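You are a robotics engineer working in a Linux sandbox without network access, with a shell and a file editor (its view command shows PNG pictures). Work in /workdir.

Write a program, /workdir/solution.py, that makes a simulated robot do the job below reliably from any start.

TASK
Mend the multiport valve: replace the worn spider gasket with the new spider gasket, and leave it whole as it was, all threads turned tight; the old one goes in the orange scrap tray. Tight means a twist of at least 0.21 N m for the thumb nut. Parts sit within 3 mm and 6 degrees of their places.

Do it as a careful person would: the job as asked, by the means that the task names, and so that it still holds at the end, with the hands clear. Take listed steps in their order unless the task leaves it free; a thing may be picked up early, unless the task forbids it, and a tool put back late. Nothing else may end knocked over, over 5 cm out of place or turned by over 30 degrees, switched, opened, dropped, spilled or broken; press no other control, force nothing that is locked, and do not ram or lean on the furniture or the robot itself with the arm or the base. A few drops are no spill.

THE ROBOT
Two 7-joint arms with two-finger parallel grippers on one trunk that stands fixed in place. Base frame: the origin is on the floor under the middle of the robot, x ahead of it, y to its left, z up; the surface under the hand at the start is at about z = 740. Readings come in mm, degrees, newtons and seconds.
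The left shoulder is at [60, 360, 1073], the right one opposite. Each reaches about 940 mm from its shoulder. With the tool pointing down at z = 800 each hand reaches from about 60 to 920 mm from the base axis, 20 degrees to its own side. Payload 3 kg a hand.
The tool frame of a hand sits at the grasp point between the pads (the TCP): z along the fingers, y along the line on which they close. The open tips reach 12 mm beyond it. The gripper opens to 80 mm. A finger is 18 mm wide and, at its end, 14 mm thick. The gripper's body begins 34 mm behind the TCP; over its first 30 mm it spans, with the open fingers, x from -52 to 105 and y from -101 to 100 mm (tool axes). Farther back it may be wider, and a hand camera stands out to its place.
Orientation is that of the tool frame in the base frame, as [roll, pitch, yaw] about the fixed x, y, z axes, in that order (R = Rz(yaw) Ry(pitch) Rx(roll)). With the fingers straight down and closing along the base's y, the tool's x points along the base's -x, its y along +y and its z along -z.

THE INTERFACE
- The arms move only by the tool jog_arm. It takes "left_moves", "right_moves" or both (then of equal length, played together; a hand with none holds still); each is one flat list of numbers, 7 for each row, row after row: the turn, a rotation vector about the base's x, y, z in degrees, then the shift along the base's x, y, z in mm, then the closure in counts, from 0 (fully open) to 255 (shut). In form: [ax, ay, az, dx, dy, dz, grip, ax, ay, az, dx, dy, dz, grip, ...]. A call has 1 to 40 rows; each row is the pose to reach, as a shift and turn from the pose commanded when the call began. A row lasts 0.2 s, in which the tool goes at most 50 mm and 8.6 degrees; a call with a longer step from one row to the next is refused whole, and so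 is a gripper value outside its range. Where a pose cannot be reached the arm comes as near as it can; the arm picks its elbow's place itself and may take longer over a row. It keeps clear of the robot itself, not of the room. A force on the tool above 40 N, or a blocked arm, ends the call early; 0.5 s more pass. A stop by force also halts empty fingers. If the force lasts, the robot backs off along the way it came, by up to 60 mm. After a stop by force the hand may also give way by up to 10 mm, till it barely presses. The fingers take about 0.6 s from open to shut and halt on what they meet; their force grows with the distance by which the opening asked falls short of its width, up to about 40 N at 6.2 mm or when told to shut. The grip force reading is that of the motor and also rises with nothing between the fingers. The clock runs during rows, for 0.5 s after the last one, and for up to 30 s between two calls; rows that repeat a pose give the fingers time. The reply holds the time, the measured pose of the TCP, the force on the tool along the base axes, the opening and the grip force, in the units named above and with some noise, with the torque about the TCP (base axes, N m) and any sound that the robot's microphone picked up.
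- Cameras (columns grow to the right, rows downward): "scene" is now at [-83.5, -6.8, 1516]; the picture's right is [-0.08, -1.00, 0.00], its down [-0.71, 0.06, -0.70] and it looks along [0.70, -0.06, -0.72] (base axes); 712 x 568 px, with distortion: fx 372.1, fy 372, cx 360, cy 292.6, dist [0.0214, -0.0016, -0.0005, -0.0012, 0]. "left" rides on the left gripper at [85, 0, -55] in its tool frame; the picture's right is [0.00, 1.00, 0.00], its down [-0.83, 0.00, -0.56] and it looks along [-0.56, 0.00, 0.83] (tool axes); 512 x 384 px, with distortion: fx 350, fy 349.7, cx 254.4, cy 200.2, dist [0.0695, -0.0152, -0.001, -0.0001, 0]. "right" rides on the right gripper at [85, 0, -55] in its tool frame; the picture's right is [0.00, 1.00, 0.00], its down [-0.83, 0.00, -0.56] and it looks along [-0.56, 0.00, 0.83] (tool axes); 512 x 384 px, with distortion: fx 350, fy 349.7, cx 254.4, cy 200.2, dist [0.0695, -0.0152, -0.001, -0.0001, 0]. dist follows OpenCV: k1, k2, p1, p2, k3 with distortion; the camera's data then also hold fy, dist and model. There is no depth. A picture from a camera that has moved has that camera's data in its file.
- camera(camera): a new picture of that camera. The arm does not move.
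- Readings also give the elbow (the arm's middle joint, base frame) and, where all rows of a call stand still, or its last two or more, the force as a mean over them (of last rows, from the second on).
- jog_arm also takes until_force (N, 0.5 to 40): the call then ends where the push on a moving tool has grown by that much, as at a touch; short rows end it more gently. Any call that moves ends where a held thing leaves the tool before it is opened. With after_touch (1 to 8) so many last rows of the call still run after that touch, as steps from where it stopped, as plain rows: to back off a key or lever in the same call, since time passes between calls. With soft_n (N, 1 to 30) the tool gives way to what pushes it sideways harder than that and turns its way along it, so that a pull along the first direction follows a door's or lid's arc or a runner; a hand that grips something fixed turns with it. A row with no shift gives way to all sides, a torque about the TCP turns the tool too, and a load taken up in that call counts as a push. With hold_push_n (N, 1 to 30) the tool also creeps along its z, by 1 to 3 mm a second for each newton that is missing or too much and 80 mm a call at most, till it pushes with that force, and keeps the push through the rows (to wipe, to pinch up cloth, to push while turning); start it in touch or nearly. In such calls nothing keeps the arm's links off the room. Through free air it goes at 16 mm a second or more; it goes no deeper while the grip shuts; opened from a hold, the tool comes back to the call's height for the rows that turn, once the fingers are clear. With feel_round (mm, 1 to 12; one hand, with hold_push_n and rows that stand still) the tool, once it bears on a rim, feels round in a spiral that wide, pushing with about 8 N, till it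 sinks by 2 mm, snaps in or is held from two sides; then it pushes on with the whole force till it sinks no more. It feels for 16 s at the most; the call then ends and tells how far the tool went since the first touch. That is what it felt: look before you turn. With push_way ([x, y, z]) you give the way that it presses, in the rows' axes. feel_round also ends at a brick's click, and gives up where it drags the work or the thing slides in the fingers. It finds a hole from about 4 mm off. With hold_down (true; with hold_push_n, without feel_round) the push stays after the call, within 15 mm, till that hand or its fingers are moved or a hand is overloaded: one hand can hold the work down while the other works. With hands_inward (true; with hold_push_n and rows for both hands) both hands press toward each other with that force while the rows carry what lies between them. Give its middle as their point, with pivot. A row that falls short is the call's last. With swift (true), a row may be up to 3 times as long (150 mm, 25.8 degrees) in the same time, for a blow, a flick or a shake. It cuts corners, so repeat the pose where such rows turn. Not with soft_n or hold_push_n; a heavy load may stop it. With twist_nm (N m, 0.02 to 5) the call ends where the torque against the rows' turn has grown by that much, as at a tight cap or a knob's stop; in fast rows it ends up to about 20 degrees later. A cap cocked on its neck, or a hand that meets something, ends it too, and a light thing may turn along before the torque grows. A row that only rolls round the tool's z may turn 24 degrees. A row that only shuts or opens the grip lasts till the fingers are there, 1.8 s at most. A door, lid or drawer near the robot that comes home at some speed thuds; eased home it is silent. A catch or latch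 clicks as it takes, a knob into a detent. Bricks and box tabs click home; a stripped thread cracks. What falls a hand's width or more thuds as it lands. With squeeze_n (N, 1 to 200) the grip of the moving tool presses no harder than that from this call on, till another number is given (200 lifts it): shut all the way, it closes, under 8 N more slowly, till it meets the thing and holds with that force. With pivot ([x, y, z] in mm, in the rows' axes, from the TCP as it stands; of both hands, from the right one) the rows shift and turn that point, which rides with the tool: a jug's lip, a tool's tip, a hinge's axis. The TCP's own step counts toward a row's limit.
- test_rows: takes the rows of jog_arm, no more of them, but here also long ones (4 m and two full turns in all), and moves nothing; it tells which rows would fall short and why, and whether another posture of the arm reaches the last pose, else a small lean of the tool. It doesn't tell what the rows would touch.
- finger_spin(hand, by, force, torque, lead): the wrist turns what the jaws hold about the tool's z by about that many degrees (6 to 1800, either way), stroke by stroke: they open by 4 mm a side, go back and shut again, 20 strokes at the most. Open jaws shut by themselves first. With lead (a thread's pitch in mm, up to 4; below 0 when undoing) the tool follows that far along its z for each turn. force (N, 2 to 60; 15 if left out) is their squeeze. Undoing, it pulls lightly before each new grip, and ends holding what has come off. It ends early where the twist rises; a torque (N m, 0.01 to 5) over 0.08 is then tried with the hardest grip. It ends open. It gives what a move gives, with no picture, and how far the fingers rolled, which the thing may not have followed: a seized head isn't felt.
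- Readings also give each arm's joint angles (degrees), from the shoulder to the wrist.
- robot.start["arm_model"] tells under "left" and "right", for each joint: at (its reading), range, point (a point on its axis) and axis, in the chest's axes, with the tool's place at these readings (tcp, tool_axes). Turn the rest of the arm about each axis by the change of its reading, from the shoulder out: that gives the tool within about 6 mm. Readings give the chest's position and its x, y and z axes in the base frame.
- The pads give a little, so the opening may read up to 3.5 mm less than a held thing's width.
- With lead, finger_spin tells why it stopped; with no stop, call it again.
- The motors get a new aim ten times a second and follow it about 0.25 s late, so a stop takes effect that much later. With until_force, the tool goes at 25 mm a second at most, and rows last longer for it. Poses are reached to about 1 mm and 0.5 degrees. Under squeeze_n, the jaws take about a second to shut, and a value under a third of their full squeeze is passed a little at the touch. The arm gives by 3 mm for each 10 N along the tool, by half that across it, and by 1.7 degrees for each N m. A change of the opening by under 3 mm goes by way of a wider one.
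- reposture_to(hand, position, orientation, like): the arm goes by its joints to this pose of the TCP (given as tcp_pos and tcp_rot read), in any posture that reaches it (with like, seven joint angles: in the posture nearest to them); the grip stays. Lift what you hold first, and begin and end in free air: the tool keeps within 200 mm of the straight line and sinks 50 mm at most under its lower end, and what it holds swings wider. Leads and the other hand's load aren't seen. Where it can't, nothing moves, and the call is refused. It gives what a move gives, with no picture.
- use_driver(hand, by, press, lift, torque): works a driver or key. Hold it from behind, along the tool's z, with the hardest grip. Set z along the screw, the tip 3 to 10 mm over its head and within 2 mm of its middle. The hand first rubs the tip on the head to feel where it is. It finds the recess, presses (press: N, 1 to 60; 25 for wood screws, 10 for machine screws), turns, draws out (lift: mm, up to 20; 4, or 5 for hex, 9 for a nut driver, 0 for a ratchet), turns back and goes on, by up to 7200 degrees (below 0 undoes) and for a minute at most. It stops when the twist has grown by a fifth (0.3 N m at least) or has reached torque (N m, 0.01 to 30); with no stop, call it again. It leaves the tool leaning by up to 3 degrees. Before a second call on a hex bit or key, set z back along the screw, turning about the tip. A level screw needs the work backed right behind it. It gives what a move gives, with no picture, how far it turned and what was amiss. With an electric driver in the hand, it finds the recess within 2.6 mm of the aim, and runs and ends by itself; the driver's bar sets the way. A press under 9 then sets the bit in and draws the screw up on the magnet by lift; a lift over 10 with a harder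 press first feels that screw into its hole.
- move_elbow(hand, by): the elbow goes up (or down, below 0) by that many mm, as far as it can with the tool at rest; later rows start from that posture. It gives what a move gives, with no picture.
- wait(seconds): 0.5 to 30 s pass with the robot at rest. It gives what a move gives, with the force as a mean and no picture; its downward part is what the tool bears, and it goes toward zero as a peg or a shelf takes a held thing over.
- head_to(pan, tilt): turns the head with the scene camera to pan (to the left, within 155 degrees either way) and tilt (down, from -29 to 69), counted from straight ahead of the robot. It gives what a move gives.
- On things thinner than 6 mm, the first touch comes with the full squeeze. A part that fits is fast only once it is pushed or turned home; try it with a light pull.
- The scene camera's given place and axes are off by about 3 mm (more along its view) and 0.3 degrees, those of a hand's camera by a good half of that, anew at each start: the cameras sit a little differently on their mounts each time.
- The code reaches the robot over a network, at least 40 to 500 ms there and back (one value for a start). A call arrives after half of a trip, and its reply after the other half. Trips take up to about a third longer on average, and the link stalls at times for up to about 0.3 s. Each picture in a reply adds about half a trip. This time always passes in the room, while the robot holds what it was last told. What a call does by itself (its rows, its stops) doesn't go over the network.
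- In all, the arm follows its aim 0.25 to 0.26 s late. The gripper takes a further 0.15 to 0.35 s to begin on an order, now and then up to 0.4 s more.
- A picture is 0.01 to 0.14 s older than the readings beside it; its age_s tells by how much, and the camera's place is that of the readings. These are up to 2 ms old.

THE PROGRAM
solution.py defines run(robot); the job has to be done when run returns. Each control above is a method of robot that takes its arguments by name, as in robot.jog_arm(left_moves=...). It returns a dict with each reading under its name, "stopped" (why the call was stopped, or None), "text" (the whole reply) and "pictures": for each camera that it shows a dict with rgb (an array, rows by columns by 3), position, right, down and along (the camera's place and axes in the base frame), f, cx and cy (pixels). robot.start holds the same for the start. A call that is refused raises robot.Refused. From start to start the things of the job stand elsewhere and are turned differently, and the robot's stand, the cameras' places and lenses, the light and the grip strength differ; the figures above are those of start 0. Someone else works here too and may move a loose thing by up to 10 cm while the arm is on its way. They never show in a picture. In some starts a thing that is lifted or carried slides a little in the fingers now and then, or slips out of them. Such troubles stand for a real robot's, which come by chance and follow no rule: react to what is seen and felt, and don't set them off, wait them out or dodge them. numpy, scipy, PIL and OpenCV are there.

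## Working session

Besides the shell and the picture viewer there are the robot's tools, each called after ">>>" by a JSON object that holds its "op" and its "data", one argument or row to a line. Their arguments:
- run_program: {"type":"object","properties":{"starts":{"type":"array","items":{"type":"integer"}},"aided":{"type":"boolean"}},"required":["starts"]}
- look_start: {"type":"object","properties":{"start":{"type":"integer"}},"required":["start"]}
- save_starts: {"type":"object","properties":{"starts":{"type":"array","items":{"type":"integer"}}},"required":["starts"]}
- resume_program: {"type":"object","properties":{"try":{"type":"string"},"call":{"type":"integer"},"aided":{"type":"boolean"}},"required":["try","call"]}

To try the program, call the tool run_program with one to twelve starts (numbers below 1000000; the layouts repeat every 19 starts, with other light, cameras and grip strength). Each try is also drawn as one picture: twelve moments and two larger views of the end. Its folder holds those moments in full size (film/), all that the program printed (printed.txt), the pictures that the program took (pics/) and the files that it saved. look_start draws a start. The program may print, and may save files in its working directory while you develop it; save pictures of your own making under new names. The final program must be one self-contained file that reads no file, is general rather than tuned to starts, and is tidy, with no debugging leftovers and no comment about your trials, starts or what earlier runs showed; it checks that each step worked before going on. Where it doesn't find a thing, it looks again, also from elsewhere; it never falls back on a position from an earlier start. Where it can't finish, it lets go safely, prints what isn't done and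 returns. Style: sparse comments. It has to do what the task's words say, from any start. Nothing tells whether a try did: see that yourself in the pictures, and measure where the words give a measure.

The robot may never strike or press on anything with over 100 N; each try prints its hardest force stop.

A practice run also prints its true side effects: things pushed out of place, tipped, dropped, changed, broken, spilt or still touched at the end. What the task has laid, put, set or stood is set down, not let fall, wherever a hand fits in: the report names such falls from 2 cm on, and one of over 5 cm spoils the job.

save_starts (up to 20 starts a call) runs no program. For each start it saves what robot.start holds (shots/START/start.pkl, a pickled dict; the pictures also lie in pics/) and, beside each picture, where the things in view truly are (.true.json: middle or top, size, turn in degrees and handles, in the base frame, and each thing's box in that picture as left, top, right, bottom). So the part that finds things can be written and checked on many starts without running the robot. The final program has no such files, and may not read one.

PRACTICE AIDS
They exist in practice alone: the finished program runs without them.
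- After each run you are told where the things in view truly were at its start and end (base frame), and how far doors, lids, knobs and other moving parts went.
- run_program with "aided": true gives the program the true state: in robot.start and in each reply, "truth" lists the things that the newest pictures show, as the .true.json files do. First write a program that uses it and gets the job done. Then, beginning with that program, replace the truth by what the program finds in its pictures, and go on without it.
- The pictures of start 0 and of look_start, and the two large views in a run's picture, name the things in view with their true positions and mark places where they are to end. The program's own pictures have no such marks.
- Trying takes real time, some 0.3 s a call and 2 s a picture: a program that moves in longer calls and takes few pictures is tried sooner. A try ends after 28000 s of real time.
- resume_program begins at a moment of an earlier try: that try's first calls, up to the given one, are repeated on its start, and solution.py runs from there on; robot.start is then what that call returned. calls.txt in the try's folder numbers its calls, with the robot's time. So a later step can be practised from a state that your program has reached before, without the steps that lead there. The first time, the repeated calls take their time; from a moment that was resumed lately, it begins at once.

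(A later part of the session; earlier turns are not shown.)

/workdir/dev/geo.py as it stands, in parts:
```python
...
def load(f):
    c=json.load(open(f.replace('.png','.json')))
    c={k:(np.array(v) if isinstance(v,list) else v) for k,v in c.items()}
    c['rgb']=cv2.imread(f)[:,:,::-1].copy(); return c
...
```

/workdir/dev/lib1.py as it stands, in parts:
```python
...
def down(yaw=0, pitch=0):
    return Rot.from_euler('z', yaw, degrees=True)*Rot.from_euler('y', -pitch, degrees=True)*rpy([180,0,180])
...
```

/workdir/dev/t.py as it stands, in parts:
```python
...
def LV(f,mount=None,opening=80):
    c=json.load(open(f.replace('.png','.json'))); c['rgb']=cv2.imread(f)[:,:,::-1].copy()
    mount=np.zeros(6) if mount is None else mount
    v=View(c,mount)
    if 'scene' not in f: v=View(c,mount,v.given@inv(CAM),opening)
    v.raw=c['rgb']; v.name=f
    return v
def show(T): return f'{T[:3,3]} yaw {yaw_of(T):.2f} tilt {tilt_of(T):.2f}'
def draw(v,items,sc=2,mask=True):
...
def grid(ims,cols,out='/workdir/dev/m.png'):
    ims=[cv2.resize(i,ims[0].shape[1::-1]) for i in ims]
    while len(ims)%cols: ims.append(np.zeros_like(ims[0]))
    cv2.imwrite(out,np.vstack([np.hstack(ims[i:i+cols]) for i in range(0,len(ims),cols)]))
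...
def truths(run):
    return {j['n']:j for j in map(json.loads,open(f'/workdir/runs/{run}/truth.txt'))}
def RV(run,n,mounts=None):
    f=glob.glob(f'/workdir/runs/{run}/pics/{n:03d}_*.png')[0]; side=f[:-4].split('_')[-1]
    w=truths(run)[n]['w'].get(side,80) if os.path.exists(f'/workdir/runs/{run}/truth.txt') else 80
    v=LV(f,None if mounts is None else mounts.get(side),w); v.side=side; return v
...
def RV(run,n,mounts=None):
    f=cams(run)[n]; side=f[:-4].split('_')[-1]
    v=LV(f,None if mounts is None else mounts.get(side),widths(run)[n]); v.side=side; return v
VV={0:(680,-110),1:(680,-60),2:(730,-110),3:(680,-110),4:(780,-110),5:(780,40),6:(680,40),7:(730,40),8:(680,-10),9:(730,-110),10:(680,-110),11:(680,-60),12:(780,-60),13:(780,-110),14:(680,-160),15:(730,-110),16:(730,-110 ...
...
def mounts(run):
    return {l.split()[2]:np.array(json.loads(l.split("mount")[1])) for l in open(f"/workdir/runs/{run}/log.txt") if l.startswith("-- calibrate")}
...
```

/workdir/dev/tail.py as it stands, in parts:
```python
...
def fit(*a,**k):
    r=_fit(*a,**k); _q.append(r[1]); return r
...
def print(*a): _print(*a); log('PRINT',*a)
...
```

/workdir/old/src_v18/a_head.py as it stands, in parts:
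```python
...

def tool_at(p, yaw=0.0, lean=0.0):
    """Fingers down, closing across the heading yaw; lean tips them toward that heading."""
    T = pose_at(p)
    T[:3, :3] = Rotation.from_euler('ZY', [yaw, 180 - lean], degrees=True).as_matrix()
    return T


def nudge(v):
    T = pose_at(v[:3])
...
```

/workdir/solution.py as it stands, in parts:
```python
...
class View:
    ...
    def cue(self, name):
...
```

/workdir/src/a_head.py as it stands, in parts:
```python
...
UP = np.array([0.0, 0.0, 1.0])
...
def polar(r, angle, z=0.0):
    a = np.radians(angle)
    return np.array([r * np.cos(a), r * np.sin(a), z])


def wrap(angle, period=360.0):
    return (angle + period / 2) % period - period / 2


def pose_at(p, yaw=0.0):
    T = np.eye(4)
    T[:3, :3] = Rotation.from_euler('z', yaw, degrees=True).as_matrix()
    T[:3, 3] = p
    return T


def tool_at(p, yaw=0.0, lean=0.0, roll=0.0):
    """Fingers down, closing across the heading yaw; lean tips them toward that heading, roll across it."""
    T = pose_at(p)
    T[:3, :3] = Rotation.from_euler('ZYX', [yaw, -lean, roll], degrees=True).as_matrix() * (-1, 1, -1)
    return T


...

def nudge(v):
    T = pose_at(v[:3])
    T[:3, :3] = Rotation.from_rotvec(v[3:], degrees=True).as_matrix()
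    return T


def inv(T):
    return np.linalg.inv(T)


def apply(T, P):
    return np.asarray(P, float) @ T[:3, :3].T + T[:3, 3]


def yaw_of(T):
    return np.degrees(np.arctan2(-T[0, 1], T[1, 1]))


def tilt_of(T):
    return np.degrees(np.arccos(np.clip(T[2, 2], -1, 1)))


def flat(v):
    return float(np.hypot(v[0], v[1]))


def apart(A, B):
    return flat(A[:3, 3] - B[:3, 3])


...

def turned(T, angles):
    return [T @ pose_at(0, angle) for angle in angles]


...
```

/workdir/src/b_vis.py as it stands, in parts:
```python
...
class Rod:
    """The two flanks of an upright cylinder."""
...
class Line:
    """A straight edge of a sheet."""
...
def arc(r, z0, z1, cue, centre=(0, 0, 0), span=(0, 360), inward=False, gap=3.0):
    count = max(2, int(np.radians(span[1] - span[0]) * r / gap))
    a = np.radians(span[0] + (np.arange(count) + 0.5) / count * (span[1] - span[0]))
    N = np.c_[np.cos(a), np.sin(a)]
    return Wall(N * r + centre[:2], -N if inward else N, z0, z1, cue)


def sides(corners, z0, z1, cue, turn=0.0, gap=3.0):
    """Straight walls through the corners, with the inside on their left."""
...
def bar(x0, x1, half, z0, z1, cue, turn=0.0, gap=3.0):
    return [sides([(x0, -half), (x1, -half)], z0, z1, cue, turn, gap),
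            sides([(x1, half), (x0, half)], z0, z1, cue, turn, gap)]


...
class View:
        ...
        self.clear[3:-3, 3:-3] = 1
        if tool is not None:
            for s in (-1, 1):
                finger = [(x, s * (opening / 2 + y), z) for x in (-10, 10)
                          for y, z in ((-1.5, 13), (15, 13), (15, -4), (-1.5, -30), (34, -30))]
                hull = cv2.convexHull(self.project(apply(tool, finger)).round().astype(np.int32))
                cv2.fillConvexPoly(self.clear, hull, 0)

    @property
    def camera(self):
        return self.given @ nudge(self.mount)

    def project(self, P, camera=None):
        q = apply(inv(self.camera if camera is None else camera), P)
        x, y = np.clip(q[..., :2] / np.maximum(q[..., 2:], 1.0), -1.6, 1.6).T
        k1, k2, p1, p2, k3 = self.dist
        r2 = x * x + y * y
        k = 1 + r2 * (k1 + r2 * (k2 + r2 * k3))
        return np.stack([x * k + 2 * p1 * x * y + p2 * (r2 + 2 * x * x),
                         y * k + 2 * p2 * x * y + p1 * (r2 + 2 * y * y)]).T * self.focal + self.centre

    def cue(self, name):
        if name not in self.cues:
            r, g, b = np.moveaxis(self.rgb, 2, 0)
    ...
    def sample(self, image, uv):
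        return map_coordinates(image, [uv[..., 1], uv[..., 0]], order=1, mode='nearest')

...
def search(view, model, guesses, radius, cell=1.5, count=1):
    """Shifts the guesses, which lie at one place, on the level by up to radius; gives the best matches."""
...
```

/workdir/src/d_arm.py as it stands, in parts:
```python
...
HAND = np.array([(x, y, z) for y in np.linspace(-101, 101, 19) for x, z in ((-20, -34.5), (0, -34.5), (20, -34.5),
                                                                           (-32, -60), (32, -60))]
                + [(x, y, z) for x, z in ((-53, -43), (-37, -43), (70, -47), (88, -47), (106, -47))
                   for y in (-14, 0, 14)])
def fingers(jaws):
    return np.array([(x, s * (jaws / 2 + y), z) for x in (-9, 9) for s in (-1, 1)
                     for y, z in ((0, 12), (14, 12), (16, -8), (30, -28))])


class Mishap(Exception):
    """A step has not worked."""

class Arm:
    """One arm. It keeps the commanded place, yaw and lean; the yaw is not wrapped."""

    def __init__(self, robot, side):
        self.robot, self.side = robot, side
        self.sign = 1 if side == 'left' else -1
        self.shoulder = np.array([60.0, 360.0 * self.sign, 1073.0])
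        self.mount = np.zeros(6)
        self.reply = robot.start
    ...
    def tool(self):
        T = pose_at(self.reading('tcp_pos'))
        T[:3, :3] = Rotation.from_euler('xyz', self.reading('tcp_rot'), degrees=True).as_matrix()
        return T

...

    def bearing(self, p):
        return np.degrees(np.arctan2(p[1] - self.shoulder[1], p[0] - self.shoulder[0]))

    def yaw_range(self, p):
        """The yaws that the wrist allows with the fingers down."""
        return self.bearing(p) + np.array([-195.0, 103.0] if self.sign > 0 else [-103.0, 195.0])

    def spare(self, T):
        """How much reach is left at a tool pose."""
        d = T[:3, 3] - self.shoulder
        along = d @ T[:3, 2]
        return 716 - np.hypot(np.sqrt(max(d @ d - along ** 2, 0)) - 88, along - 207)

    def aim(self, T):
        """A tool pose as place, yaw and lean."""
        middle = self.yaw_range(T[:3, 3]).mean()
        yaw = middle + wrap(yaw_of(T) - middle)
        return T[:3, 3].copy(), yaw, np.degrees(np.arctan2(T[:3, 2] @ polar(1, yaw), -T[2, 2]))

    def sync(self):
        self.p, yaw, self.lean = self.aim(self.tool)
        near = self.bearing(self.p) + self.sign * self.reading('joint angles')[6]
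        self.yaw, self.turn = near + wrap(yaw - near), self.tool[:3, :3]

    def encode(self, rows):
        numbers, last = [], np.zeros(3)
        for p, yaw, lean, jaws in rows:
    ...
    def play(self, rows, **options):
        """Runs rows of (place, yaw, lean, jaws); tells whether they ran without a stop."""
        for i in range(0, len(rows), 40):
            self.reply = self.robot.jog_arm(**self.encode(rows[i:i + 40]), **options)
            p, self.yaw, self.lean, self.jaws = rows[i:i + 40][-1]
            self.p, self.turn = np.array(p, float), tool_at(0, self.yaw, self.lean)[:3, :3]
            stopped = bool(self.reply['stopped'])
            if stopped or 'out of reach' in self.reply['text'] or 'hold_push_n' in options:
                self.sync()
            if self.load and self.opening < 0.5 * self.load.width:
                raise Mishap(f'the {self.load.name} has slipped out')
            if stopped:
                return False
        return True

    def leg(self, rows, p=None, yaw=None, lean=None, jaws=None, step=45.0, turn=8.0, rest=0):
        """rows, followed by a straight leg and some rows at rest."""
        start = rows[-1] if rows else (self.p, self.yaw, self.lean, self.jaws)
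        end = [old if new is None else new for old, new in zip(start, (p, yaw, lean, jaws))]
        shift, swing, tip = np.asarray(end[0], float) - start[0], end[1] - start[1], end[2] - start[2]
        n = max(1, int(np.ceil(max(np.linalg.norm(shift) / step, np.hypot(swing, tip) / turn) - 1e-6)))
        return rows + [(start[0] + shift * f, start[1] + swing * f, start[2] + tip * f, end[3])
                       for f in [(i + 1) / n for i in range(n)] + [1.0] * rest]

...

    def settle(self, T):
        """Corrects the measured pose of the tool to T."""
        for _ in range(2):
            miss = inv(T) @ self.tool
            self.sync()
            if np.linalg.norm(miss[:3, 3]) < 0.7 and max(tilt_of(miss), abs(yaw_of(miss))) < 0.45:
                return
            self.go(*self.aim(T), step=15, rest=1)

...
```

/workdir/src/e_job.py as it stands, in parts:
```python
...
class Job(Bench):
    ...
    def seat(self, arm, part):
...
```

```bash
cd /workdir && python3 - <<'E'
p='src/a_head.py'; s=open(p).read()
a=s.index('def tool_at'); b=s.index('def nudge')
s=s[:a]+'''def tool_at(p, yaw=0.0, lean=0.0):
    """Fingers down, closing across the heading yaw; lean tips them toward that heading."""
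    T = pose_at(p)
    T[:3, :3] = Rotation.from_euler('ZY', [yaw, 180 - lean], degrees=True).as_matrix()
    return T


'''+s[b:]
s=s.replace('''def flat(v):''','''def lean_of(tool):
    return np.degrees(np.arctan2(tool[:3, 2] @ polar(1, yaw_of(tool)), -tool[2, 2]))


def flat(v):''')
s=s.replace('''def turned(T, angles):''','''def levelled(T, z):
    return pose_at((*T[:2, 3], z), yaw_of(T))


def turned(T, angles):''')
open(p,'w').write(s)
E
cat > src/c_parts.py <<'E'


# ---------------------------------------------------------------- the parts' shapes

NUT_ANGLES = (0, 125, -125)
STUD_CIRCLE = 92.0
NUT_TOP = 130.0

VALVE = [arc(69.3, 109.6, 109.6, 'pale')]
VALVE += [arc(14.3, 116.7, 129.8, 'blue', polar(STUD_CIRCLE, a), gap=2) for a in NUT_ANGLES]

HANDLE = (bar(-100, -16, 10.3, 7.5, 21.2, 'red') + bar(-8, 8, 13.9, 1, 23.8, 'red', gap=2)
          + [sides([(-103.6, 6), (-103.6, -6)], 2, 21.2, 'red', gap=1.5),
             sides([(14, -7.3), (31.8, 0), (14, 7.3)], 13.2, 23.8, 'red', gap=2)]
          + [arc(6, 1, 23.8, 'red', (7.9, s * 7.9), sorted((s * 20, s * 90)), gap=2) for s in (-1, 1)])
HANDLE_HELD = (bar(-70, -16, 10.1, 7.5, 21.2, 'red', gap=1.5)
               + [sides([(-12.8, -6), (-12.8, 6)], 23, 23, 'pale', gap=0.6)])

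NUT = [arc(14.3, 20.7, 33.8, 'blue', gap=1.5), Rod(14.6, 21.5, 33, 'blue')]
NUT_FALLEN = NUT + [Rod(9, 0.5, 16, 'warm'), arc(8.8, 0, None, 'warm', gap=1.5)]
NUT_HELD = [arc(14.6, 20.7, None, 'blue', gap=1), Rod(9, 0.5, 11, 'warm'), arc(8.8, 0, None, 'warm', gap=0.7)]

COVER = [arc(69.3, 21.6, 21.6, 'pale')]
COVER += [wall for a in NUT_ANGLES for wall in bar(77, 99, 13, 0, 8, 'cool', a, gap=1.5)]
COVER += [sides([(104, -8), (104, 8)], 0, 8, 'cool', a, gap=1.5) for a in NUT_ANGLES]
COVER_HELD = COVER + [sides([(-52.2, 19.8), (-56.3, 19.8)], 21.6, 21.6, 'blue', gap=0.3),
                      sides([(-56.3, -20.2), (-52.2, -20.2)], 21.6, 21.6, 'blue', gap=0.3)]

ROTOR = [arc(62.9, None, 11.8, 'pale', gap=2), arc(55.5, 14.4, 22.6, 'blue', span=(157, 203), gap=1.5),
         sides([(-47.4, -22.8), (-25.6, -11.9), (-25.6, 11.9), (-47.4, 22.8)], 14.4, 22.6, 'blue', gap=1.5)]


def spider(z0, z1, cue):
    walls = [arc(62.3, z0, z1, cue)]
    for a in range(0, 360, 72):
        walls += bar(16, 52, 3.2, z0, z1, cue, a)
        walls += [arc(55.1, z0, z1, cue, span=(a + 7, a + 65), inward=True),
                  arc(12.9, z0, z1, cue, span=(a + 20, a + 52))]
    return walls


GASKET, GASKET_FACE = spider(1, 7.1, 'cool'), spider(7.1, 7.1, 'light')

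TRAY = [sides([(87, -72), (87, 72)], 2, 25, 'red', a, gap=5) for a in range(0, 360, 90)]

LEAFLET = [Line((0, -210, 2), (0, 210, 2), (-1, 0, 0), 'pale')]
LEAFLET += [Line((0, 210 * s, 2), (45, 210 * s, 125), (0, s, 0), 'pale') for s in (-1, 1)]

BODY_POSTS = [(0, 0, 66, 56)] + [(*polar(69.5, a)[:2], 5, 88) for a in range(0, 360, 9)]
BODY_POSTS += [(x, y, 42, 6) for x in (-67, 0, 67) for y in (-67, 0, 67)]
BODY_POSTS += [(*polar(90, a)[:2], 29, 64) for a in (-90, 0, 90)]
BODY_POSTS += [(*polar(STUD_CIRCLE, a)[:2], r, top) for a in NUT_ANGLES for r, top in ((16, 88), (5, 109))]
BOARD_POSTS = [(0, 0, 100, 0)]
LEAFLET_POSTS = [(20 * k + 20, y, 25, 54 * k + 54) for k in range(5) for y in range(-210, 211, 30)]


# ---------------------------------------------------------------- the loose things

class Thing:
    """Something that can be seen, and that someone may move."""
    symmetry = 360
    slack = (4, 4, 0.5, 0.3, 0.3, 4)
    sure = 0.6

    def __init__(self, name):
        self.name, self.pose, self.fitted = name, None, False


class Tray(Thing):
    outline, symmetry, sure, floor = TRAY, 90, 0.4, 4
    posts = [(x, y, 62, 25) for x in (-44, 44) for y in (-44, 44)]


class Part(Thing):
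    """A part of the valve.

    grips are (place, yaw) on it; jaws is the opening to come with, width the one that it reads.
    level is the height of its seat, entry how far over that it first meets the valve.
    leeway is how far across, too high, tilted and turned it may lie at a place.
    slide is how it may shift in the fingers, in the tool's axes.
    tilts are those that it may have after a fall, rests those in which it may be set down.
    """
    leans, parked = (0, 12, 22), (0,)
    leeway, slide = (2.5, 2.5, 5, 4), (3, 0.4, 3, 0.2, 3, 0.5)
    tilts, rests = (0, 20, 40), (0,)
    round_grip, run = False, 0.0

    def __init__(self, name):
        super().__init__(name)
        self.arm = self.seat = self.goal = self.grip = None
        self.astray = False
        self.size = sum(r * r for _, _, r, _ in self.posts)
        self.hull = np.array([polar(r, a) + (x, y, z) for x, y, r, top in self.posts
                              for a in range(0, 360, 30) for z in (0, top)])

    @property
    def top(self):
        return apply(self.pose, self.hull)[:, 2].max()

    def outline_at(self, pose):
        return self.outline

    def outline_held(self, pose):
        return self.outline_at(pose)

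    def lies_at(self, goal):
        miss = inv(goal) @ self.pose
        errors = (flat(miss[:3, 3]), max(miss[2, 3], -miss[2, 3] - self.run), tilt_of(miss),
                  abs(wrap(yaw_of(miss), self.symmetry)))
        return bool(np.all(np.less(errors, self.leeway)))

    def holds(self):
        """Every grip that can hold it."""
        turns = range(0, 360, 30 if self.round_grip else 180)
        most = 45 if len(self.rests) == 1 else 180
        return [T @ tool_at(self.grips[0][0], self.grips[0][1] + turn, lean)
                for T in turned(np.eye(4), range(0, 360, 360 if self.round_grip else self.symmetry))
                for turn in turns for lean in range(-most, most + 1, 15)]


class Handle(Part):
    outline, parked = HANDLE, (0, 45, -45, 90, -90)
    posts = [(x, 0, 14, 24) for x in range(-92, 21, 16)]
    grips, jaws, width = [((0, 0, 14.5), 0)], 45, 25.4
    level, entry = 137.2, 14

    def outline_held(self, pose):
        return HANDLE_HELD


class Nut(Part):
    """Its seat is on the end of the stud; turned is how far it is screwed down from there."""
    outline, symmetry, leans = NUT, 30, (0, -30)
    slack, slide = (4, 4, 0.3, 0.01, 0.01, 0.01), (3, 0.4, 3, 0.2, 3, 0.01)
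    leeway, tilts, rests = (3.5, 3.5, 15, 16), (0, 82, 180), (0, 82)
    posts = [(0, 0, 15, 34)]
    grips, jaws, width, round_grip = [((0, 0, 24), 0)], 41, 28.6, True
    level, entry = 103.0, 6
    pitch, run, thread = 1.25, 7.0, 2200
    turned = thread

    def outline_at(self, pose):
        return NUT if tilt_of(pose) < 40 else NUT_FALLEN

    def outline_held(self, pose):
        return NUT_HELD if lean_of(self.grip) > -15 else NUT_HELD[:1]


class Cover(Part):
    outline, slide = COVER, (3, 0.4, 3, 0.2, 3, 3)
    posts = [(0, 0, 73, 22), (0, 0, 22, 47)] + [(*polar(90, a)[:2], 17, 8) for a in NUT_ANGLES]
    grips, jaws, width, round_grip = [((0, 0, 41), 0)], 62, 43.5, True
    level, entry = 88.0, 48

    def outline_held(self, pose):
        return COVER_HELD


class Rotor(Part):
    outline = ROTOR
    posts = [(0, 0, 62, 21), (0, 0, 14, 38), (0, 0, 9, 84)]
    grips, jaws, width, round_grip = [((0, 0, 79), 90), ((0, 0, 79), -90)], 34, 16.7, True
    level, entry = 67.0, 22


class Gasket(Part):
    outline, symmetry, slack = GASKET, 72, (4, 4, 3, 3, 3, 4)
    posts = [(0, 0, 62, 7)]
    grips, jaws, width = [((32, 0, 12.5), 180)], 18, 6.0
    level, entry = 60.0, 28

    def outline_at(self, pose):
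        return GASKET_FACE if apart(pose, self.seat) < 80 else GASKET
E
python3 - <<'E'
p='/workdir/src/d_arm.py'; s=open(p).read()
s=s.replace('''class Arm:''','''class Impasse(Exception):
    """Trying again would not help."""


class Arm:''')
a=s.index('    @property\n    def bulk'); b=s.index('    def bearing')
s=s[:a]+'''    @property
    def bulk(self):
        """Points on the hand and on its load, in the tool frame."""
        if self.load is None:
            return np.vstack([HAND, fingers(80), fingers(20)])
        return np.vstack([HAND, fingers(self.load.width), apply(inv(self.load.grip), self.load.hull)])

'''+s[b:]
a=s.index('    def aim(self'); b=s.index('    def sync')
s=s[:a]+'''    def aim(self, T):
        """A tool pose as place, yaw and lean."""
        middle = self.yaw_range(T[:3, 3]).mean()
        return T[:3, 3].copy(), middle + wrap(yaw_of(T) - middle), lean_of(T)

    def ease(self, T):
        """How far a tool pose is inside the arm's reach and the wrist's range, and how unhandy it is."""
        p, yaw, lean = self.aim(T)
        low, high = self.yaw_range(p)
        handy = self.bearing(p) - (180 * self.sign if lean < -15 else 0)
        return min(self.spare(T) - 1.5, yaw - low, high - yaw), abs(yaw - handy) / 15

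'''+s[b:]
s=s.replace('''                raise Mishap(f'the {self.load.name} has slipped out')
''','''                raise Mishap(f'the {self.unload().name} has slipped out')
''')
s=s.replace('''    def leg(self''','''    def unload(self):
        part, self.load = self.load, None
        part.pose = self.tool @ inv(part.grip)
        return part

    def leg(self''')
s=s.replace('''    def settle(self''','''    def reaches(self, way):
        rows = []
        for point in way:
            rows = self.leg(rows, point[:3], *point[3:], step=200, turn=30)
        return 'fall short' not in self.robot.test_rows(**self.encode(rows))['text']

    def settle(self''')
open(p,'w').write(s)
E
head -3 src/d_arm.py | cat -A | head -3; tail -c 200 src/b_vis.py; tail -c 100 src/d_arm.py | cat -A | tail -2
```

```text
$
$
# ---------------------------------------------------------------- arms$
st.shape[0] // 2) * cell
        matches.append((pose_at([*shift, 0]) @ guesses[which[j, i]], float(best[j, i])))
        cv2.circle(best, (int(i), int(j)), int(20 / cell), -1, -1)
    return matches
$
        return tool_at(target - apply(tool_at(0, yaw, lean) @ self.eye, UP * distance), yaw, lean)$
```

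```bash
cd /workdir && cat >> src/c_parts.py <<'E'


def fit_freely(views, part, pose, reaches=(12, 8, 5, 3, 2.5, 2.5)):
    frame = pose_at(apply(pose, part.hull.mean(0)))
    return fit(views, part.outline_at(pose), pose, (8, 8, 12, 10, 10, 8), frame, reaches=reaches)


def sightings(view, part, floor, top):
    """The poses, tilted or not, in which a view may show a part near floor and under top; best first."""
    found = []
    for tilt in part.tilts:
        headings = np.linspace(0, 360, max(1, round(18 * np.sin(np.radians(tilt)))), endpoint=False)
        poses = [T for a in headings for T in turned(nudge([0, 0, 0, *polar(tilt, a)]), range(0, part.symmetry, 12))]
        matches = []
        for level in np.arange(0, top - floor[2] + 14, 28) - apply(poses[0], part.hull)[:, 2].min():
            guesses = [pose_at(floor + UP * level) @ T for T in poses]
            for model in part.outlines_tilted(tilt):
                matches += search(view, model, guesses, 200, 2.5, 4)
        matches.sort(key=lambda match: -match[1])
        found += [fit_freely([view], part, pose) for pose, _ in matches[:12]]
    return sorted(found, key=lambda match: -match[1])
E
python3 - <<'E'
p='/workdir/src/c_parts.py'; s=open(p).read()
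s=s.replace('''            for model in part.outlines_tilted(tilt):
                matches += search(view, model, guesses, 200, 2.5, 4)
''','''            matches += search(view, part.outline_at(guesses[0]), guesses, 200, 2.5, 4)
''')
s=s.replace('''        return GASKET_FACE if apart(pose, self.seat) < 80 else GASKET''','''        return GASKET_FACE if pose[2, 3] > self.seat[2, 3] - 25 else GASKET''')
open(p,'w').write(s)
E
grep -n "slipped" -A14 runs/017_start0/log.txt | cut -c1-170 | head -40; grep -n "slipped" -A14 runs/017_start2/log.txt | cut -c1-170 | head -40
```

```text
69:!! MISHAP in park the thumb nut 1 has slipped out
70:PRINT Trouble: the thumb nut 1 has slipped out.
71-== recover thumb nut 1
72-#52 161.6 jog right_m=1 p[741.7 -302.3 830.4] r[179.9 -0.3 150.3] F[-0.4 0.2 0.3] Mz0.02 w41.0 g0.1 j7 37.4
73-#53 163.0 jog right_m=3 p[741.3 -302.2 860.2] r[179.9 -0.3 150.3] F[0.1 0.9 -0.5] Mz0.01 w41.0 g0.0 j7 37.2
74-== pick thumb nut 1
75-#54 165.0 jog right_m=7 p[696.3 -304.4 890.7] r[179.9 -0.1 -175.2] F[0.2 -0.2 -0.1] Mz-0.01 w80.0 g0.1 j7 5.6
76-#55 165.0 cam camera=right
77--- spot thumb nut 1 [ 739.62 -301.5   740.28] yaw 0.0 tilt 0.0 q [1.   0.19 0.28 0.23]
78--- locate thumb nut 1 [ 739.62 -301.5   740.28] yaw 0.0 tilt 0.0  | est-true [-0.38 -0.5   0.28] dyaw -14.0 true [740.0, -301.0, 757.0] yaw -16.0 tilt 0
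79-#56 167.9 jog right_m=9 p[738.2 -301.8 793.5] r[-179.9 0.1 150.0] F[0.6 -0.5 0.0] Mz0.01 w40.7 g0.1 j7 37.9
80-#57 167.9 cam camera=right
81-#58 169.1 jog right_m=2 p[740.6 -301.7 798.4] r[-179.9 0.1 150.0] F[-0.5 -0.1 -0.4] Mz-0.01 w40.7 g0.1 j7 37.8
82-#59 170.2 jog right_m=2 p[740.4 -300.7 796.6] r[179.6 -0.1 150.0] F[-0.7 0.6 0.2] Mz-0.03 w40.7 g0.1 j7 37.4
83-#60 171.2 jog right_m=2 p[740.5 -301.9 796.7] r[-179.7 -0.3 149.9] F[-0.4 0.1 -0.4] Mz0.0 w40.7 g0.1 j7 37.7
84-#61 173.2 jog right_m=7,until_f=5 p[740.2 -302.2 772.2] r[-179.7 -0.3 150.0] F[0.4 -0.2 0.7] Mz0.0 w40.7 g0.1 j7 37.7
--
156:!! MISHAP in park the thumb nut 3 has slipped out
157:PRINT Trouble: the thumb nut 3 has slipped out.
158-== recover thumb nut 3
159-#115 355.0 jog right_m=1 p[601.3 -17.3 896.4] r[179.7 0.2 -66.0] F[-0.9 0.5 0.2] Mz-0.03 w41.5 g0.1 j7 -67.4
160-#116 356.2 jog right_m=3 p[601.2 -17.0 926.2] r[179.8 0.2 -66.0] F[0.0 -0.4 -0.5] Mz0.0 w41.5 g0.1 j7 -68.6
161-== pick thumb nut 3
162-#117 359.5 jog right_m=13 p[563.5 -40.6 891.4] r[-179.9 0.0 -147.6] F[0.1 0.8 -0.1] Mz-0.01 w80.4 g0.0 j7 8.1
163-#118 359.5 cam camera=right
164--- spot thumb nut 3 None q [0.28 0.14 0.29 0.18]
165-#119 361.9 jog right_m=7 p[670.6 -48.1 923.0] r[180.0 -0.2 -152.9] F[0.6 0.3 -0.6] Mz0.01 w80.4 g0.1 j7 6.8
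166-#120 361.9 cam camera=right
167--- spot thumb nut 3 None q [0.32 0.27 0.3  0.29]
168-#121 364.7 jog right_m=8 p[564.6 84.8 889.1] r[-179.9 -0.2 -139.0] F[0.4 -0.4 -0.3] Mz-0.01 w80.4 g0.1 j7 9.9
169-#122 364.7 cam camera=right
170--- spot thumb nut 3 None q [0.32 0.3  0.1  0.19]
171-#123 367.1 jog right_m=7 p[436.1 -43.0 892.2] r[179.8 0.1 -140.0] F[0.3 -0.9 -0.6] Mz-0.01 w80.4 g0.1 j7 4.6
70:!! MISHAP in park the thumb nut 1 has slipped out
71:PRINT Trouble: the thumb nut 1 has slipped out.
72-== recover thumb nut 1
73-#53 166.8 jog right_m=1 p[797.0 -88.5 915.9] r[-180.0 0.6 1.4] F[0.7 0.4 -0.1] Mz0.02 w40.8 g0.0 j7 -154.2
74-#54 168.2 jog right_m=3 p[797.1 -89.2 945.2] r[-180.0 0.5 1.4] F[0.1 -0.2 -0.2] Mz-0.01 w40.8 g0.0 j7 -154.6
75-== pick thumb nut 1
76-#55 173.5 jog right_m=23 p[734.3 -112.5 924.2] r[179.9 0.2 -159.6] F[-0.1 0.3 0.2] Mz0.03 w79.6 g0.1 j7 -0.9
77-#56 173.5 cam camera=right
78--- spot thumb nut 1 None q [0.22 0.28 0.24 0.28]
79-#57 176.2 jog right_m=7 p[830.8 -118.8 905.9] r[-180.0 11.9 -162.5] F[0.5 -0.2 0.0] Mz-0.02 w79.6 g0.0 j7 -0.9
80-#58 176.2 cam camera=right
81--- spot thumb nut 1 None q [0.35 0.22 0.27 0.32]
82-#59 178.8 jog right_m=6 p[758.6 19.0 891.2] r[-179.8 0.0 -151.4] F[1.0 0.4 -0.4] Mz0.03 w79.6 g0.2 j7 0.3
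83-#60 178.8 cam camera=right
84--- spot thumb nut 1 None q [0.29 0.33 0.09 0.15]
85-#61 182.3 jog right_m=11 p[627.4 -107.1 890.1] r[-180.0 0.0 -155.9] F[-0.3 0.7 0.7] Mz-0.05 w79.6 g0.1 j7 0.0
```

```bash
cd /workdir && cat > dev/w8.py <<'E'
exec(open('/workdir/dev/t.py').read())
import time
ims=[]
def part(K,V,z): p=K('x'); p.seat=pose_at([*V,740+z]); return p
def floor(v):
    C=v.camera; return C[:3,3]+C[:3,2]*(740-C[2,3])/C[2,2]
for run,ns,V in (('017_start0',(118,120,122,124),(680,-110)),('017_start2',(56,58,60,62),(730,-110))):
    M=mounts(run)
    for n in ns:
        v=RV(run,n,M); t=time.time(); p=part(Nut,V,103)
        f=sightings(v,p,floor(v),870)
        print(run,n,round(time.time()-t,1),[(o['centre'],o['tilt']) for o in truths(run)[n]['truth'] if 'nut' in o['name'] and 'centre' in o])
        for T,q in f[:5]: print('    ',apply(T,(0,0,17)),round(tilt_of(T)),round(q,2))
        ims.append(draw(v,[(p.outline_at(T),T) for T,q in f[:4] if q>.45],sc=1.3))
M=mounts('018_start0')
for n in (162,189,209,211):
    v=LV(f'/workdir/runs/020_start0/pics/{n}_right.png',M['right']); t=time.time(); p=part(Gasket,(680,-110),60)
    f=sightings(v,p,floor(v),850); print(n,round(time.time()-t,1))
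    for T,q in f[:5]: print('    ',show(T),round(q,2))
    ims.append(draw(v,[(p.outline_at(T),T) for T,q in f[:1]],sc=1.3))
grid(ims,4)
E
python3 dev/w8.py
```

```text
017_start0 118 12.5 [([740.0, -299.0, 757.0], 0), ([759.0, -370.0, 757.0], 0), ([595.0, -242.0, 754.0], 90)]
     [680.78  -5.28 788.87] 24 0.43
     [582.41  43.23 752.78] 84 0.38
     [604.43  45.51 755.02] 93 0.38
     [729.51  16.25 754.69] 23 0.37
     [557.88 -43.46 853.84] 110 0.35
017_start0 120 12.3 [([740.0, -299.0, 757.0], 0), ([759.0, -370.0, 757.0], 0), ([595.0, -242.0, 754.0], 90)]
     [944.4  -21.75 790.62] 79 0.65
     [773.39 -59.41 782.34] 35 0.47
     [720.29 -46.18 750.23] 97 0.46
     [635.05 -16.   784.16] 14 0.46
     [709.72 -29.14 750.08] 88 0.44
017_start0 122 12.3 [([740.0, -299.0, 757.0], 0), ([759.0, -370.0, 757.0], 0), ([595.0, -242.0, 754.0], 90)]
     [586.79 -13.44 785.18] 10 0.41
     [599.47 -18.41 757.39] 10 0.41
     [626.47 213.2  761.77] 72 0.36
     [609.37 188.75 789.97] 78 0.35
     [588.15  42.14 792.3 ] 79 0.31
017_start0 124 12.1 [([740.0, -299.0, 757.0], 0), ([759.0, -370.0, 757.0], 0), ([595.0, -242.0, 754.0], 90)]
     [487.41 -66.54 836.6 ] 42 0.57
     [457.74 -78.82 864.  ] 42 0.56
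     [539.94 -48.21 816.49] 140 0.43
     [574.58 -35.09 784.37] 140 0.39
     [575.82  40.91 757.09] 80 0.38
017_start2 56 12.2 [([805.0, -98.0, 856.0], 44), ([677.0, -35.0, 853.0], 0), ([677.0, -186.0, 853.0], 0)]
     [798.39 -92.7  855.9 ] 19 0.78
     [792.7  -94.92 859.41] 15 0.77
     [803.1  -90.69 853.25] 24 0.7
     [800.94 -89.12 865.46] 81 0.58
     [ 790.67 -101.33  868.28] 111 0.56
017_start2 58 12.4 [([805.0, -98.0, 856.0], 44), ([677.0, -35.0, 853.0], 0), ([677.0, -186.0, 853.0], 0)]
     [799.4  -90.66 853.13] 26 0.68
     [797.4  -93.67 854.29] 13 0.63
     [874.34 -87.08 768.54] 79 0.49
     [804.83 -90.76 847.51] 17 0.48
     [878.8  -95.82 751.7 ] 4 0.47
017_start2 60 12.4 [([805.0, -98.0, 856.0], 44), ([677.0, -35.0, 853.0], 0), ([677.0, -186.0, 853.0], 0)]
     [804.73  -2.45 835.98] 41 0.64
     [836.01   6.17 807.84] 39 0.5
     [827.28   1.89 843.22] 140 0.42
     [801.68 -82.02 747.03] 37 0.38
     [847.89  26.81 818.64] 93 0.35
017_start2 62 12.3 [([805.0, -98.0, 856.0], 44), ([677.0, -35.0, 853.0], 0), ([677.0, -186.0, 853.0], 0)]
     [760.2   29.79 786.1 ] 13 0.78
     [781.67  51.31 789.8 ] 165 0.77
     [747.13  21.71 818.23] 166 0.76
     [790.1   57.26 761.77] 11 0.7
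     [708.64  -7.76 847.62] 173 0.63
162 13.1
     [ 680.35 -110.28  800.37] yaw 0.03 tilt 0.19 0.87
     [ 680.36 -110.27  800.35] yaw 0.03 tilt 0.21 0.87
     [ 680.38 -110.27  800.31] yaw 0.02 tilt 0.23 0.87
     [ 678.04 -112.07  814.93] yaw 8.70 tilt 48.70 0.41
     [ 673.2  -112.99  825.34] yaw -0.73 tilt 21.18 0.34
189 13.1
     [ 680.7  -109.65  793.06] yaw -0.73 tilt 2.50 0.52
     [ 681.02 -109.71  792.61] yaw -0.94 tilt 2.71 0.52
     [ 661.18 -116.01  852.26] yaw 47.93 tilt 5.35 0.28
     [ 664.59 -109.06  836.41] yaw 3.85 tilt 19.43 0.26
     [ 676.62 -101.65  817.69] yaw 19.00 tilt 33.07 0.26
209 13.2
     [ 682.25 -150.22  828.81] yaw 1.78 tilt 0.35 0.75
     [ 681.77 -109.79  790.32] yaw -0.30 tilt 4.26 0.4
     [ 694.45 -142.89  804.6 ] yaw 63.76 tilt 10.45 0.32
     [ 664.12 -116.71  845.46] yaw -2.67 tilt 0.98 0.31
     [ 708.68 -132.2   783.55] yaw 37.55 tilt 18.15 0.3
211 13.1
     [ 682.81 -150.02  828.73] yaw 1.87 tilt 0.37 0.79
     [ 678.5  -134.81  801.77] yaw 2.63 tilt 11.27 0.41
     [ 681.1  -124.79  812.88] yaw 1.79 tilt 12.69 0.39
     [675.79 -96.32 789.15] yaw 48.91 tilt 20.31 0.28
     [ 676.89 -169.57  847.1 ] yaw 54.96 tilt 13.48 0.25
```

View /workdir/dev/m.png

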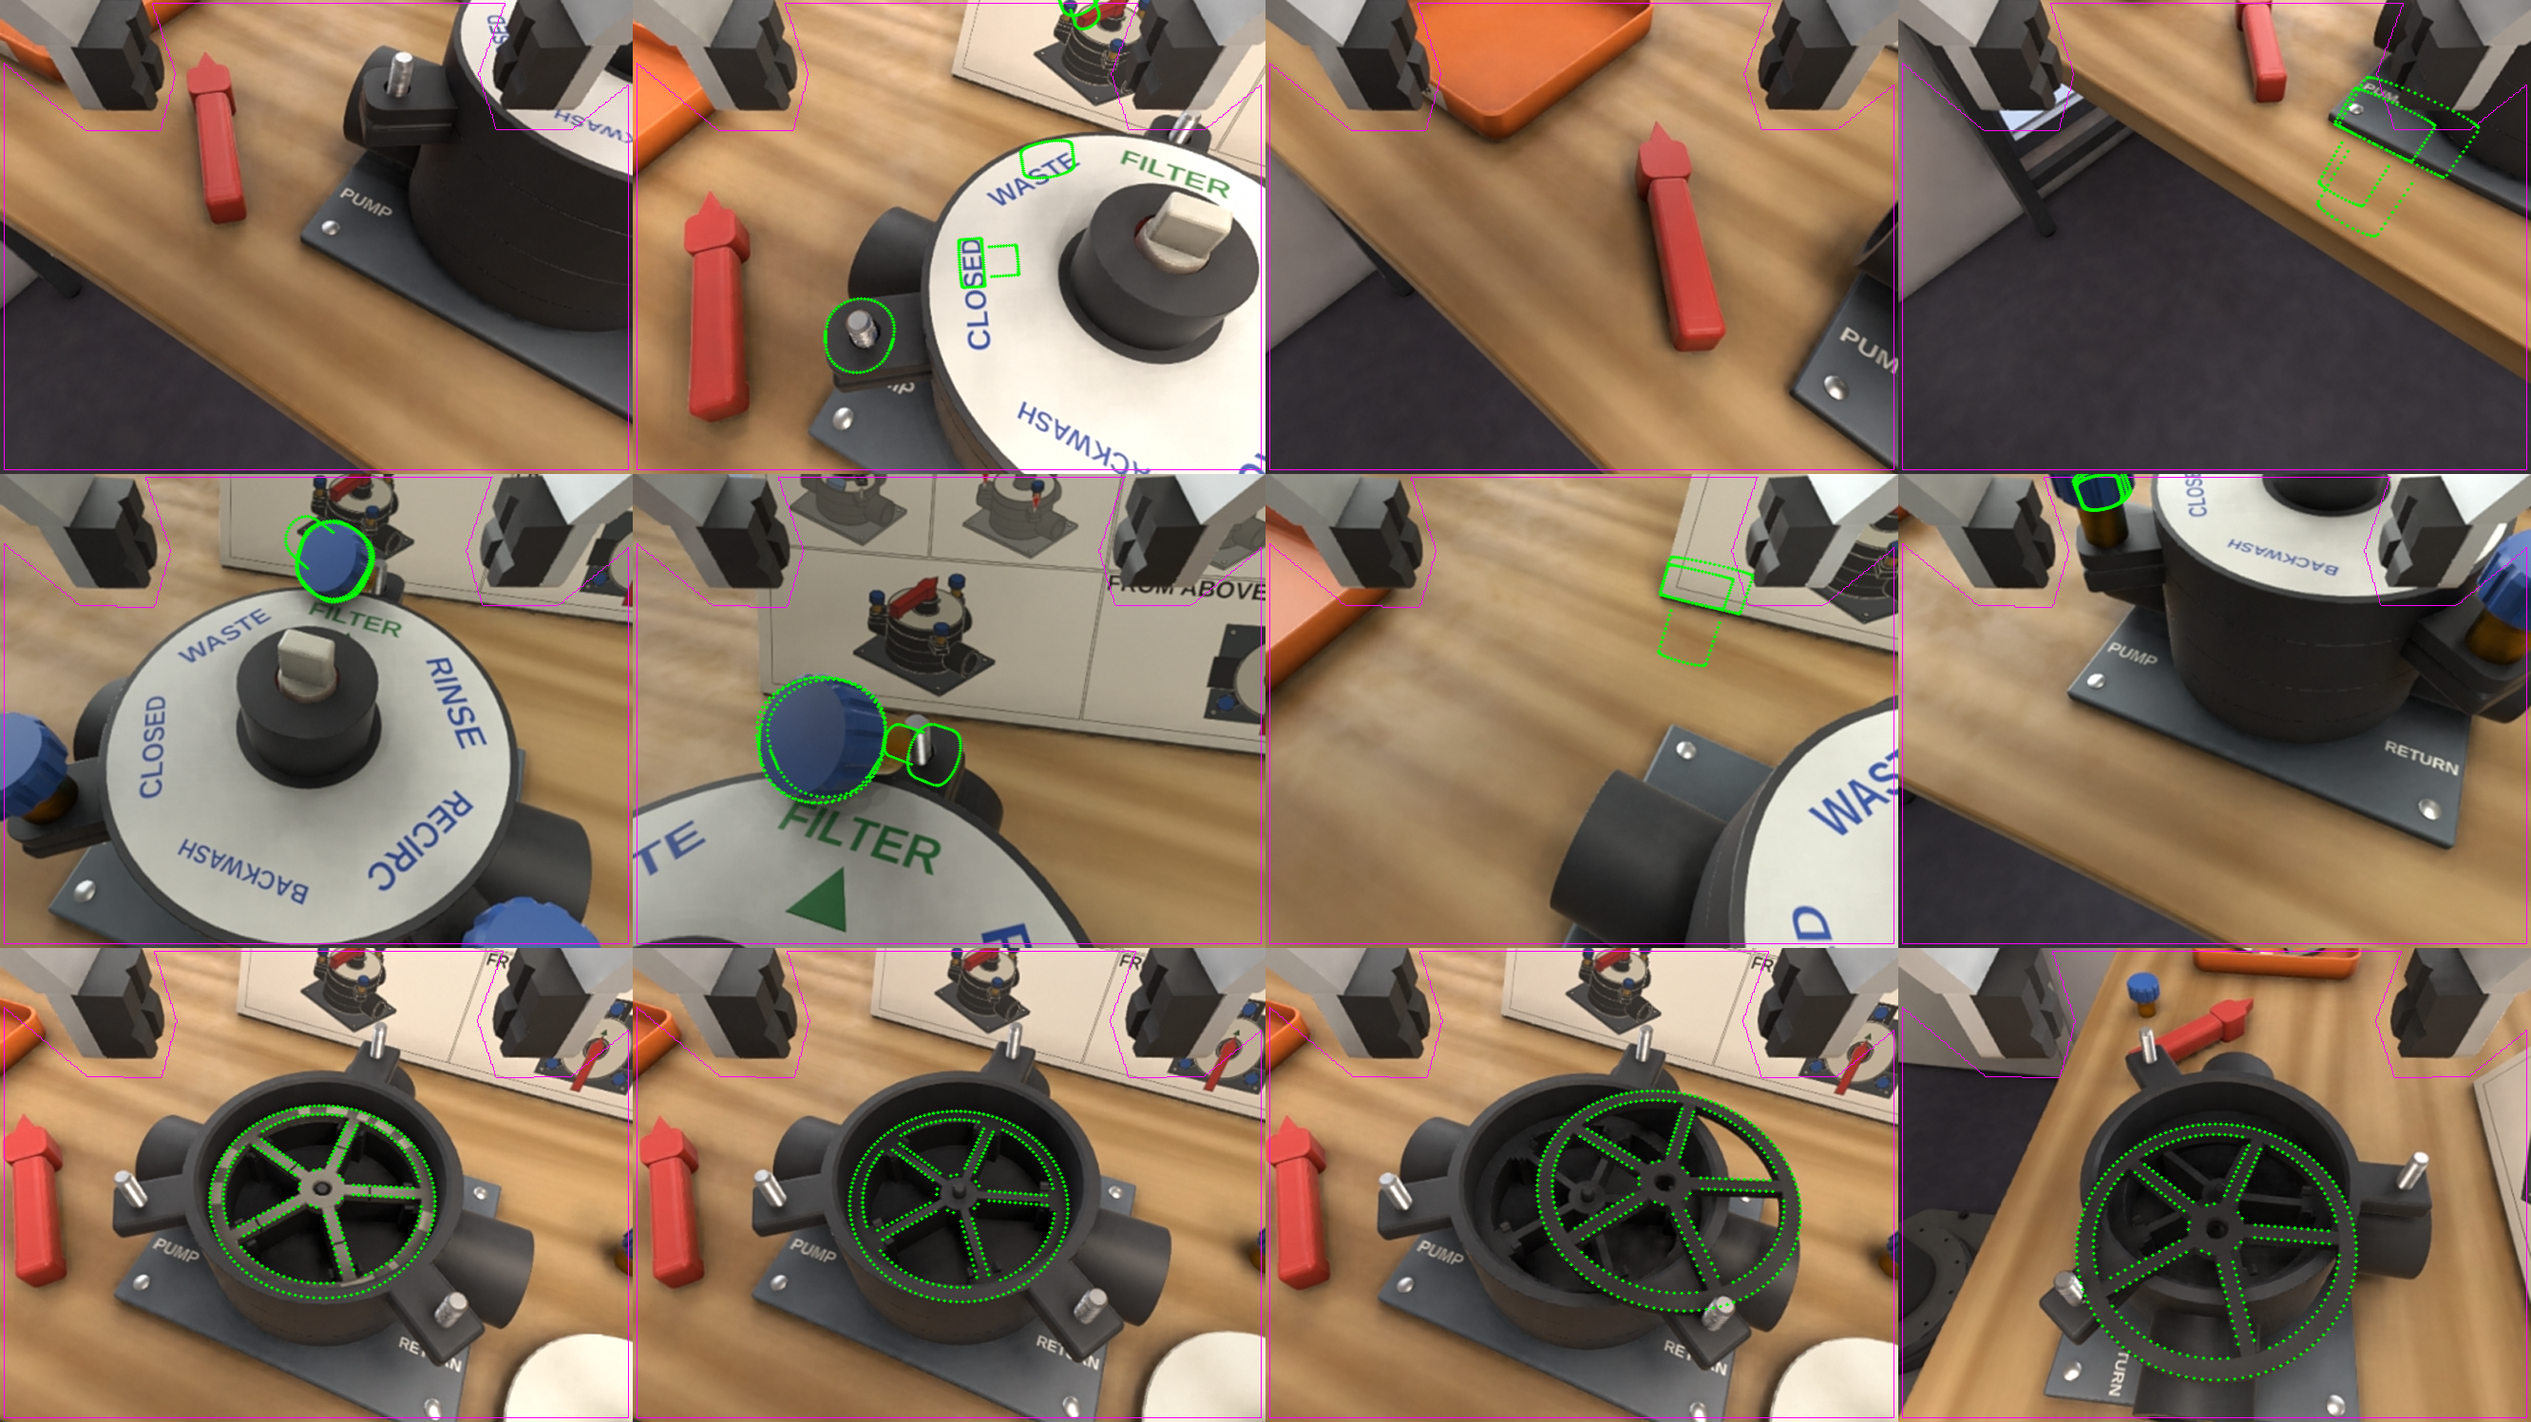

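```bash
cd /workdir && cat > dev/w9.py <<'E'
exec(open('/workdir/dev/t.py').read())
for run in sorted(glob.glob('/workdir/runs/01[568]_start*')):
    run=os.path.basename(run); s=int(run.split('start')[1]); V=pose_at([*VV[s],740])
    fs=[f for f in sorted(glob.glob(f'/workdir/runs/{run}/pics/*.png')) if 'scene' not in f and '000_' not in f]
    v=LV(fs[0]); b=v.cue('blue')
    g=lambda P: v.sample(b,v.project(apply(V,np.array(P,float))))
    print(run,'nut top',g([polar(92,a,130) for a in NUT_ANGLES]),'side',g([polar(92,a,122)+(-14,0,0) for a in NUT_ANGLES]),'plate',g([(-92,30,6),(-92,-30,6)]),'body',g([(-73,0,50)]),'white',g([(-35,30,109.6)]),'floor',g([(-200,0,0)]))
E
python3 dev/w9.py
```

```text
015_start12 nut top [-0.04 -0.28 -0.28] side [-0.04 -0.29 -0.29] plate [-0.24 -0.24] body [-0.28] white [-0.26] floor [-0.27]
015_start17 nut top [-0.08 -0.3  -0.3 ] side [-0.08 -0.3  -0.3 ] plate [-0.3 -0.3] body [-0.3] white [-0.3] floor [-0.3]
015_start5 nut top [-0.03 -0.27 -0.27] side [-0.03 -0.3  -0.3 ] plate [-0.26 -0.26] body [-0.3] white [-0.3] floor [-0.26]
015_start9 nut top [-0.02 -0.27 -0.27] side [-0.03 -0.3  -0.3 ] plate [-0.25 -0.25] body [-0.29] white [-0.27] floor [-0.26]
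016_start0 nut top [0.27 0.24 0.25] side [ 0.2  -0.11  0.2 ] plate [-0.31 -0.29] body [-0.14] white [-0.06] floor [-0.3]
016_start12 nut top [0.28 0.24 0.24] side [0.21 0.24 0.23] plate [-0.32 -0.31] body [-0.18] white [-0.07] floor [-0.32]
016_start13 nut top [0.3  0.25 0.27] side [ 0.24 -0.12  0.17] plate [-0.26 -0.24] body [-0.08] white [-0.01] floor [-0.24]
016_start17 nut top [0.26 0.28 0.27] side [0.25 0.26 0.26] plate [-0.27 -0.25] body [-0.14] white [-0.05] floor [-0.28]
016_start2 nut top [0.28 0.19 0.26] side [0.25 0.26 0.29] plate [-0.28 -0.27] body [-0.13] white [-0.04] floor [-0.26]
016_start4 nut top [0.28 0.27 0.24] side [0.24 0.17 0.22] plate [-0.32 -0.3 ] body [-0.16] white [-0.07] floor [-0.34]
016_start5 nut top [0.23 0.29 0.25] side [0.26 0.26 0.17] plate [-0.28 -0.24] body [-0.12] white [-0.05] floor [-0.25]
016_start7 nut top [0.25 0.28 0.24] side [0.22 0.21 0.25] plate [-0.27 -0.26] body [-0.16] white [-0.06] floor [-0.26]
018_start0 nut top [0.25 0.27 0.25] side [0.26 0.25 0.27] plate [-0.3  -0.27] body [-0.15] white [-0.06] floor [-0.27]
018_start12 nut top [0.25 0.26 0.24] side [0.23 0.25 0.23] plate [-0.3  -0.29] body [-0.17] white [-0.08] floor [-0.29]
018_start17 nut top [0.3  0.27 0.25] side [0.26 0.29 0.29] plate [-0.29 -0.26] body [-0.46] white [-0.04] floor [-0.27]
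018_start2 nut top [0.25 0.27 0.26] side [0.26 0.29 0.28] plate [-0.27 -0.25] body [-0.14] white [-0.04] floor [-0.26]
```

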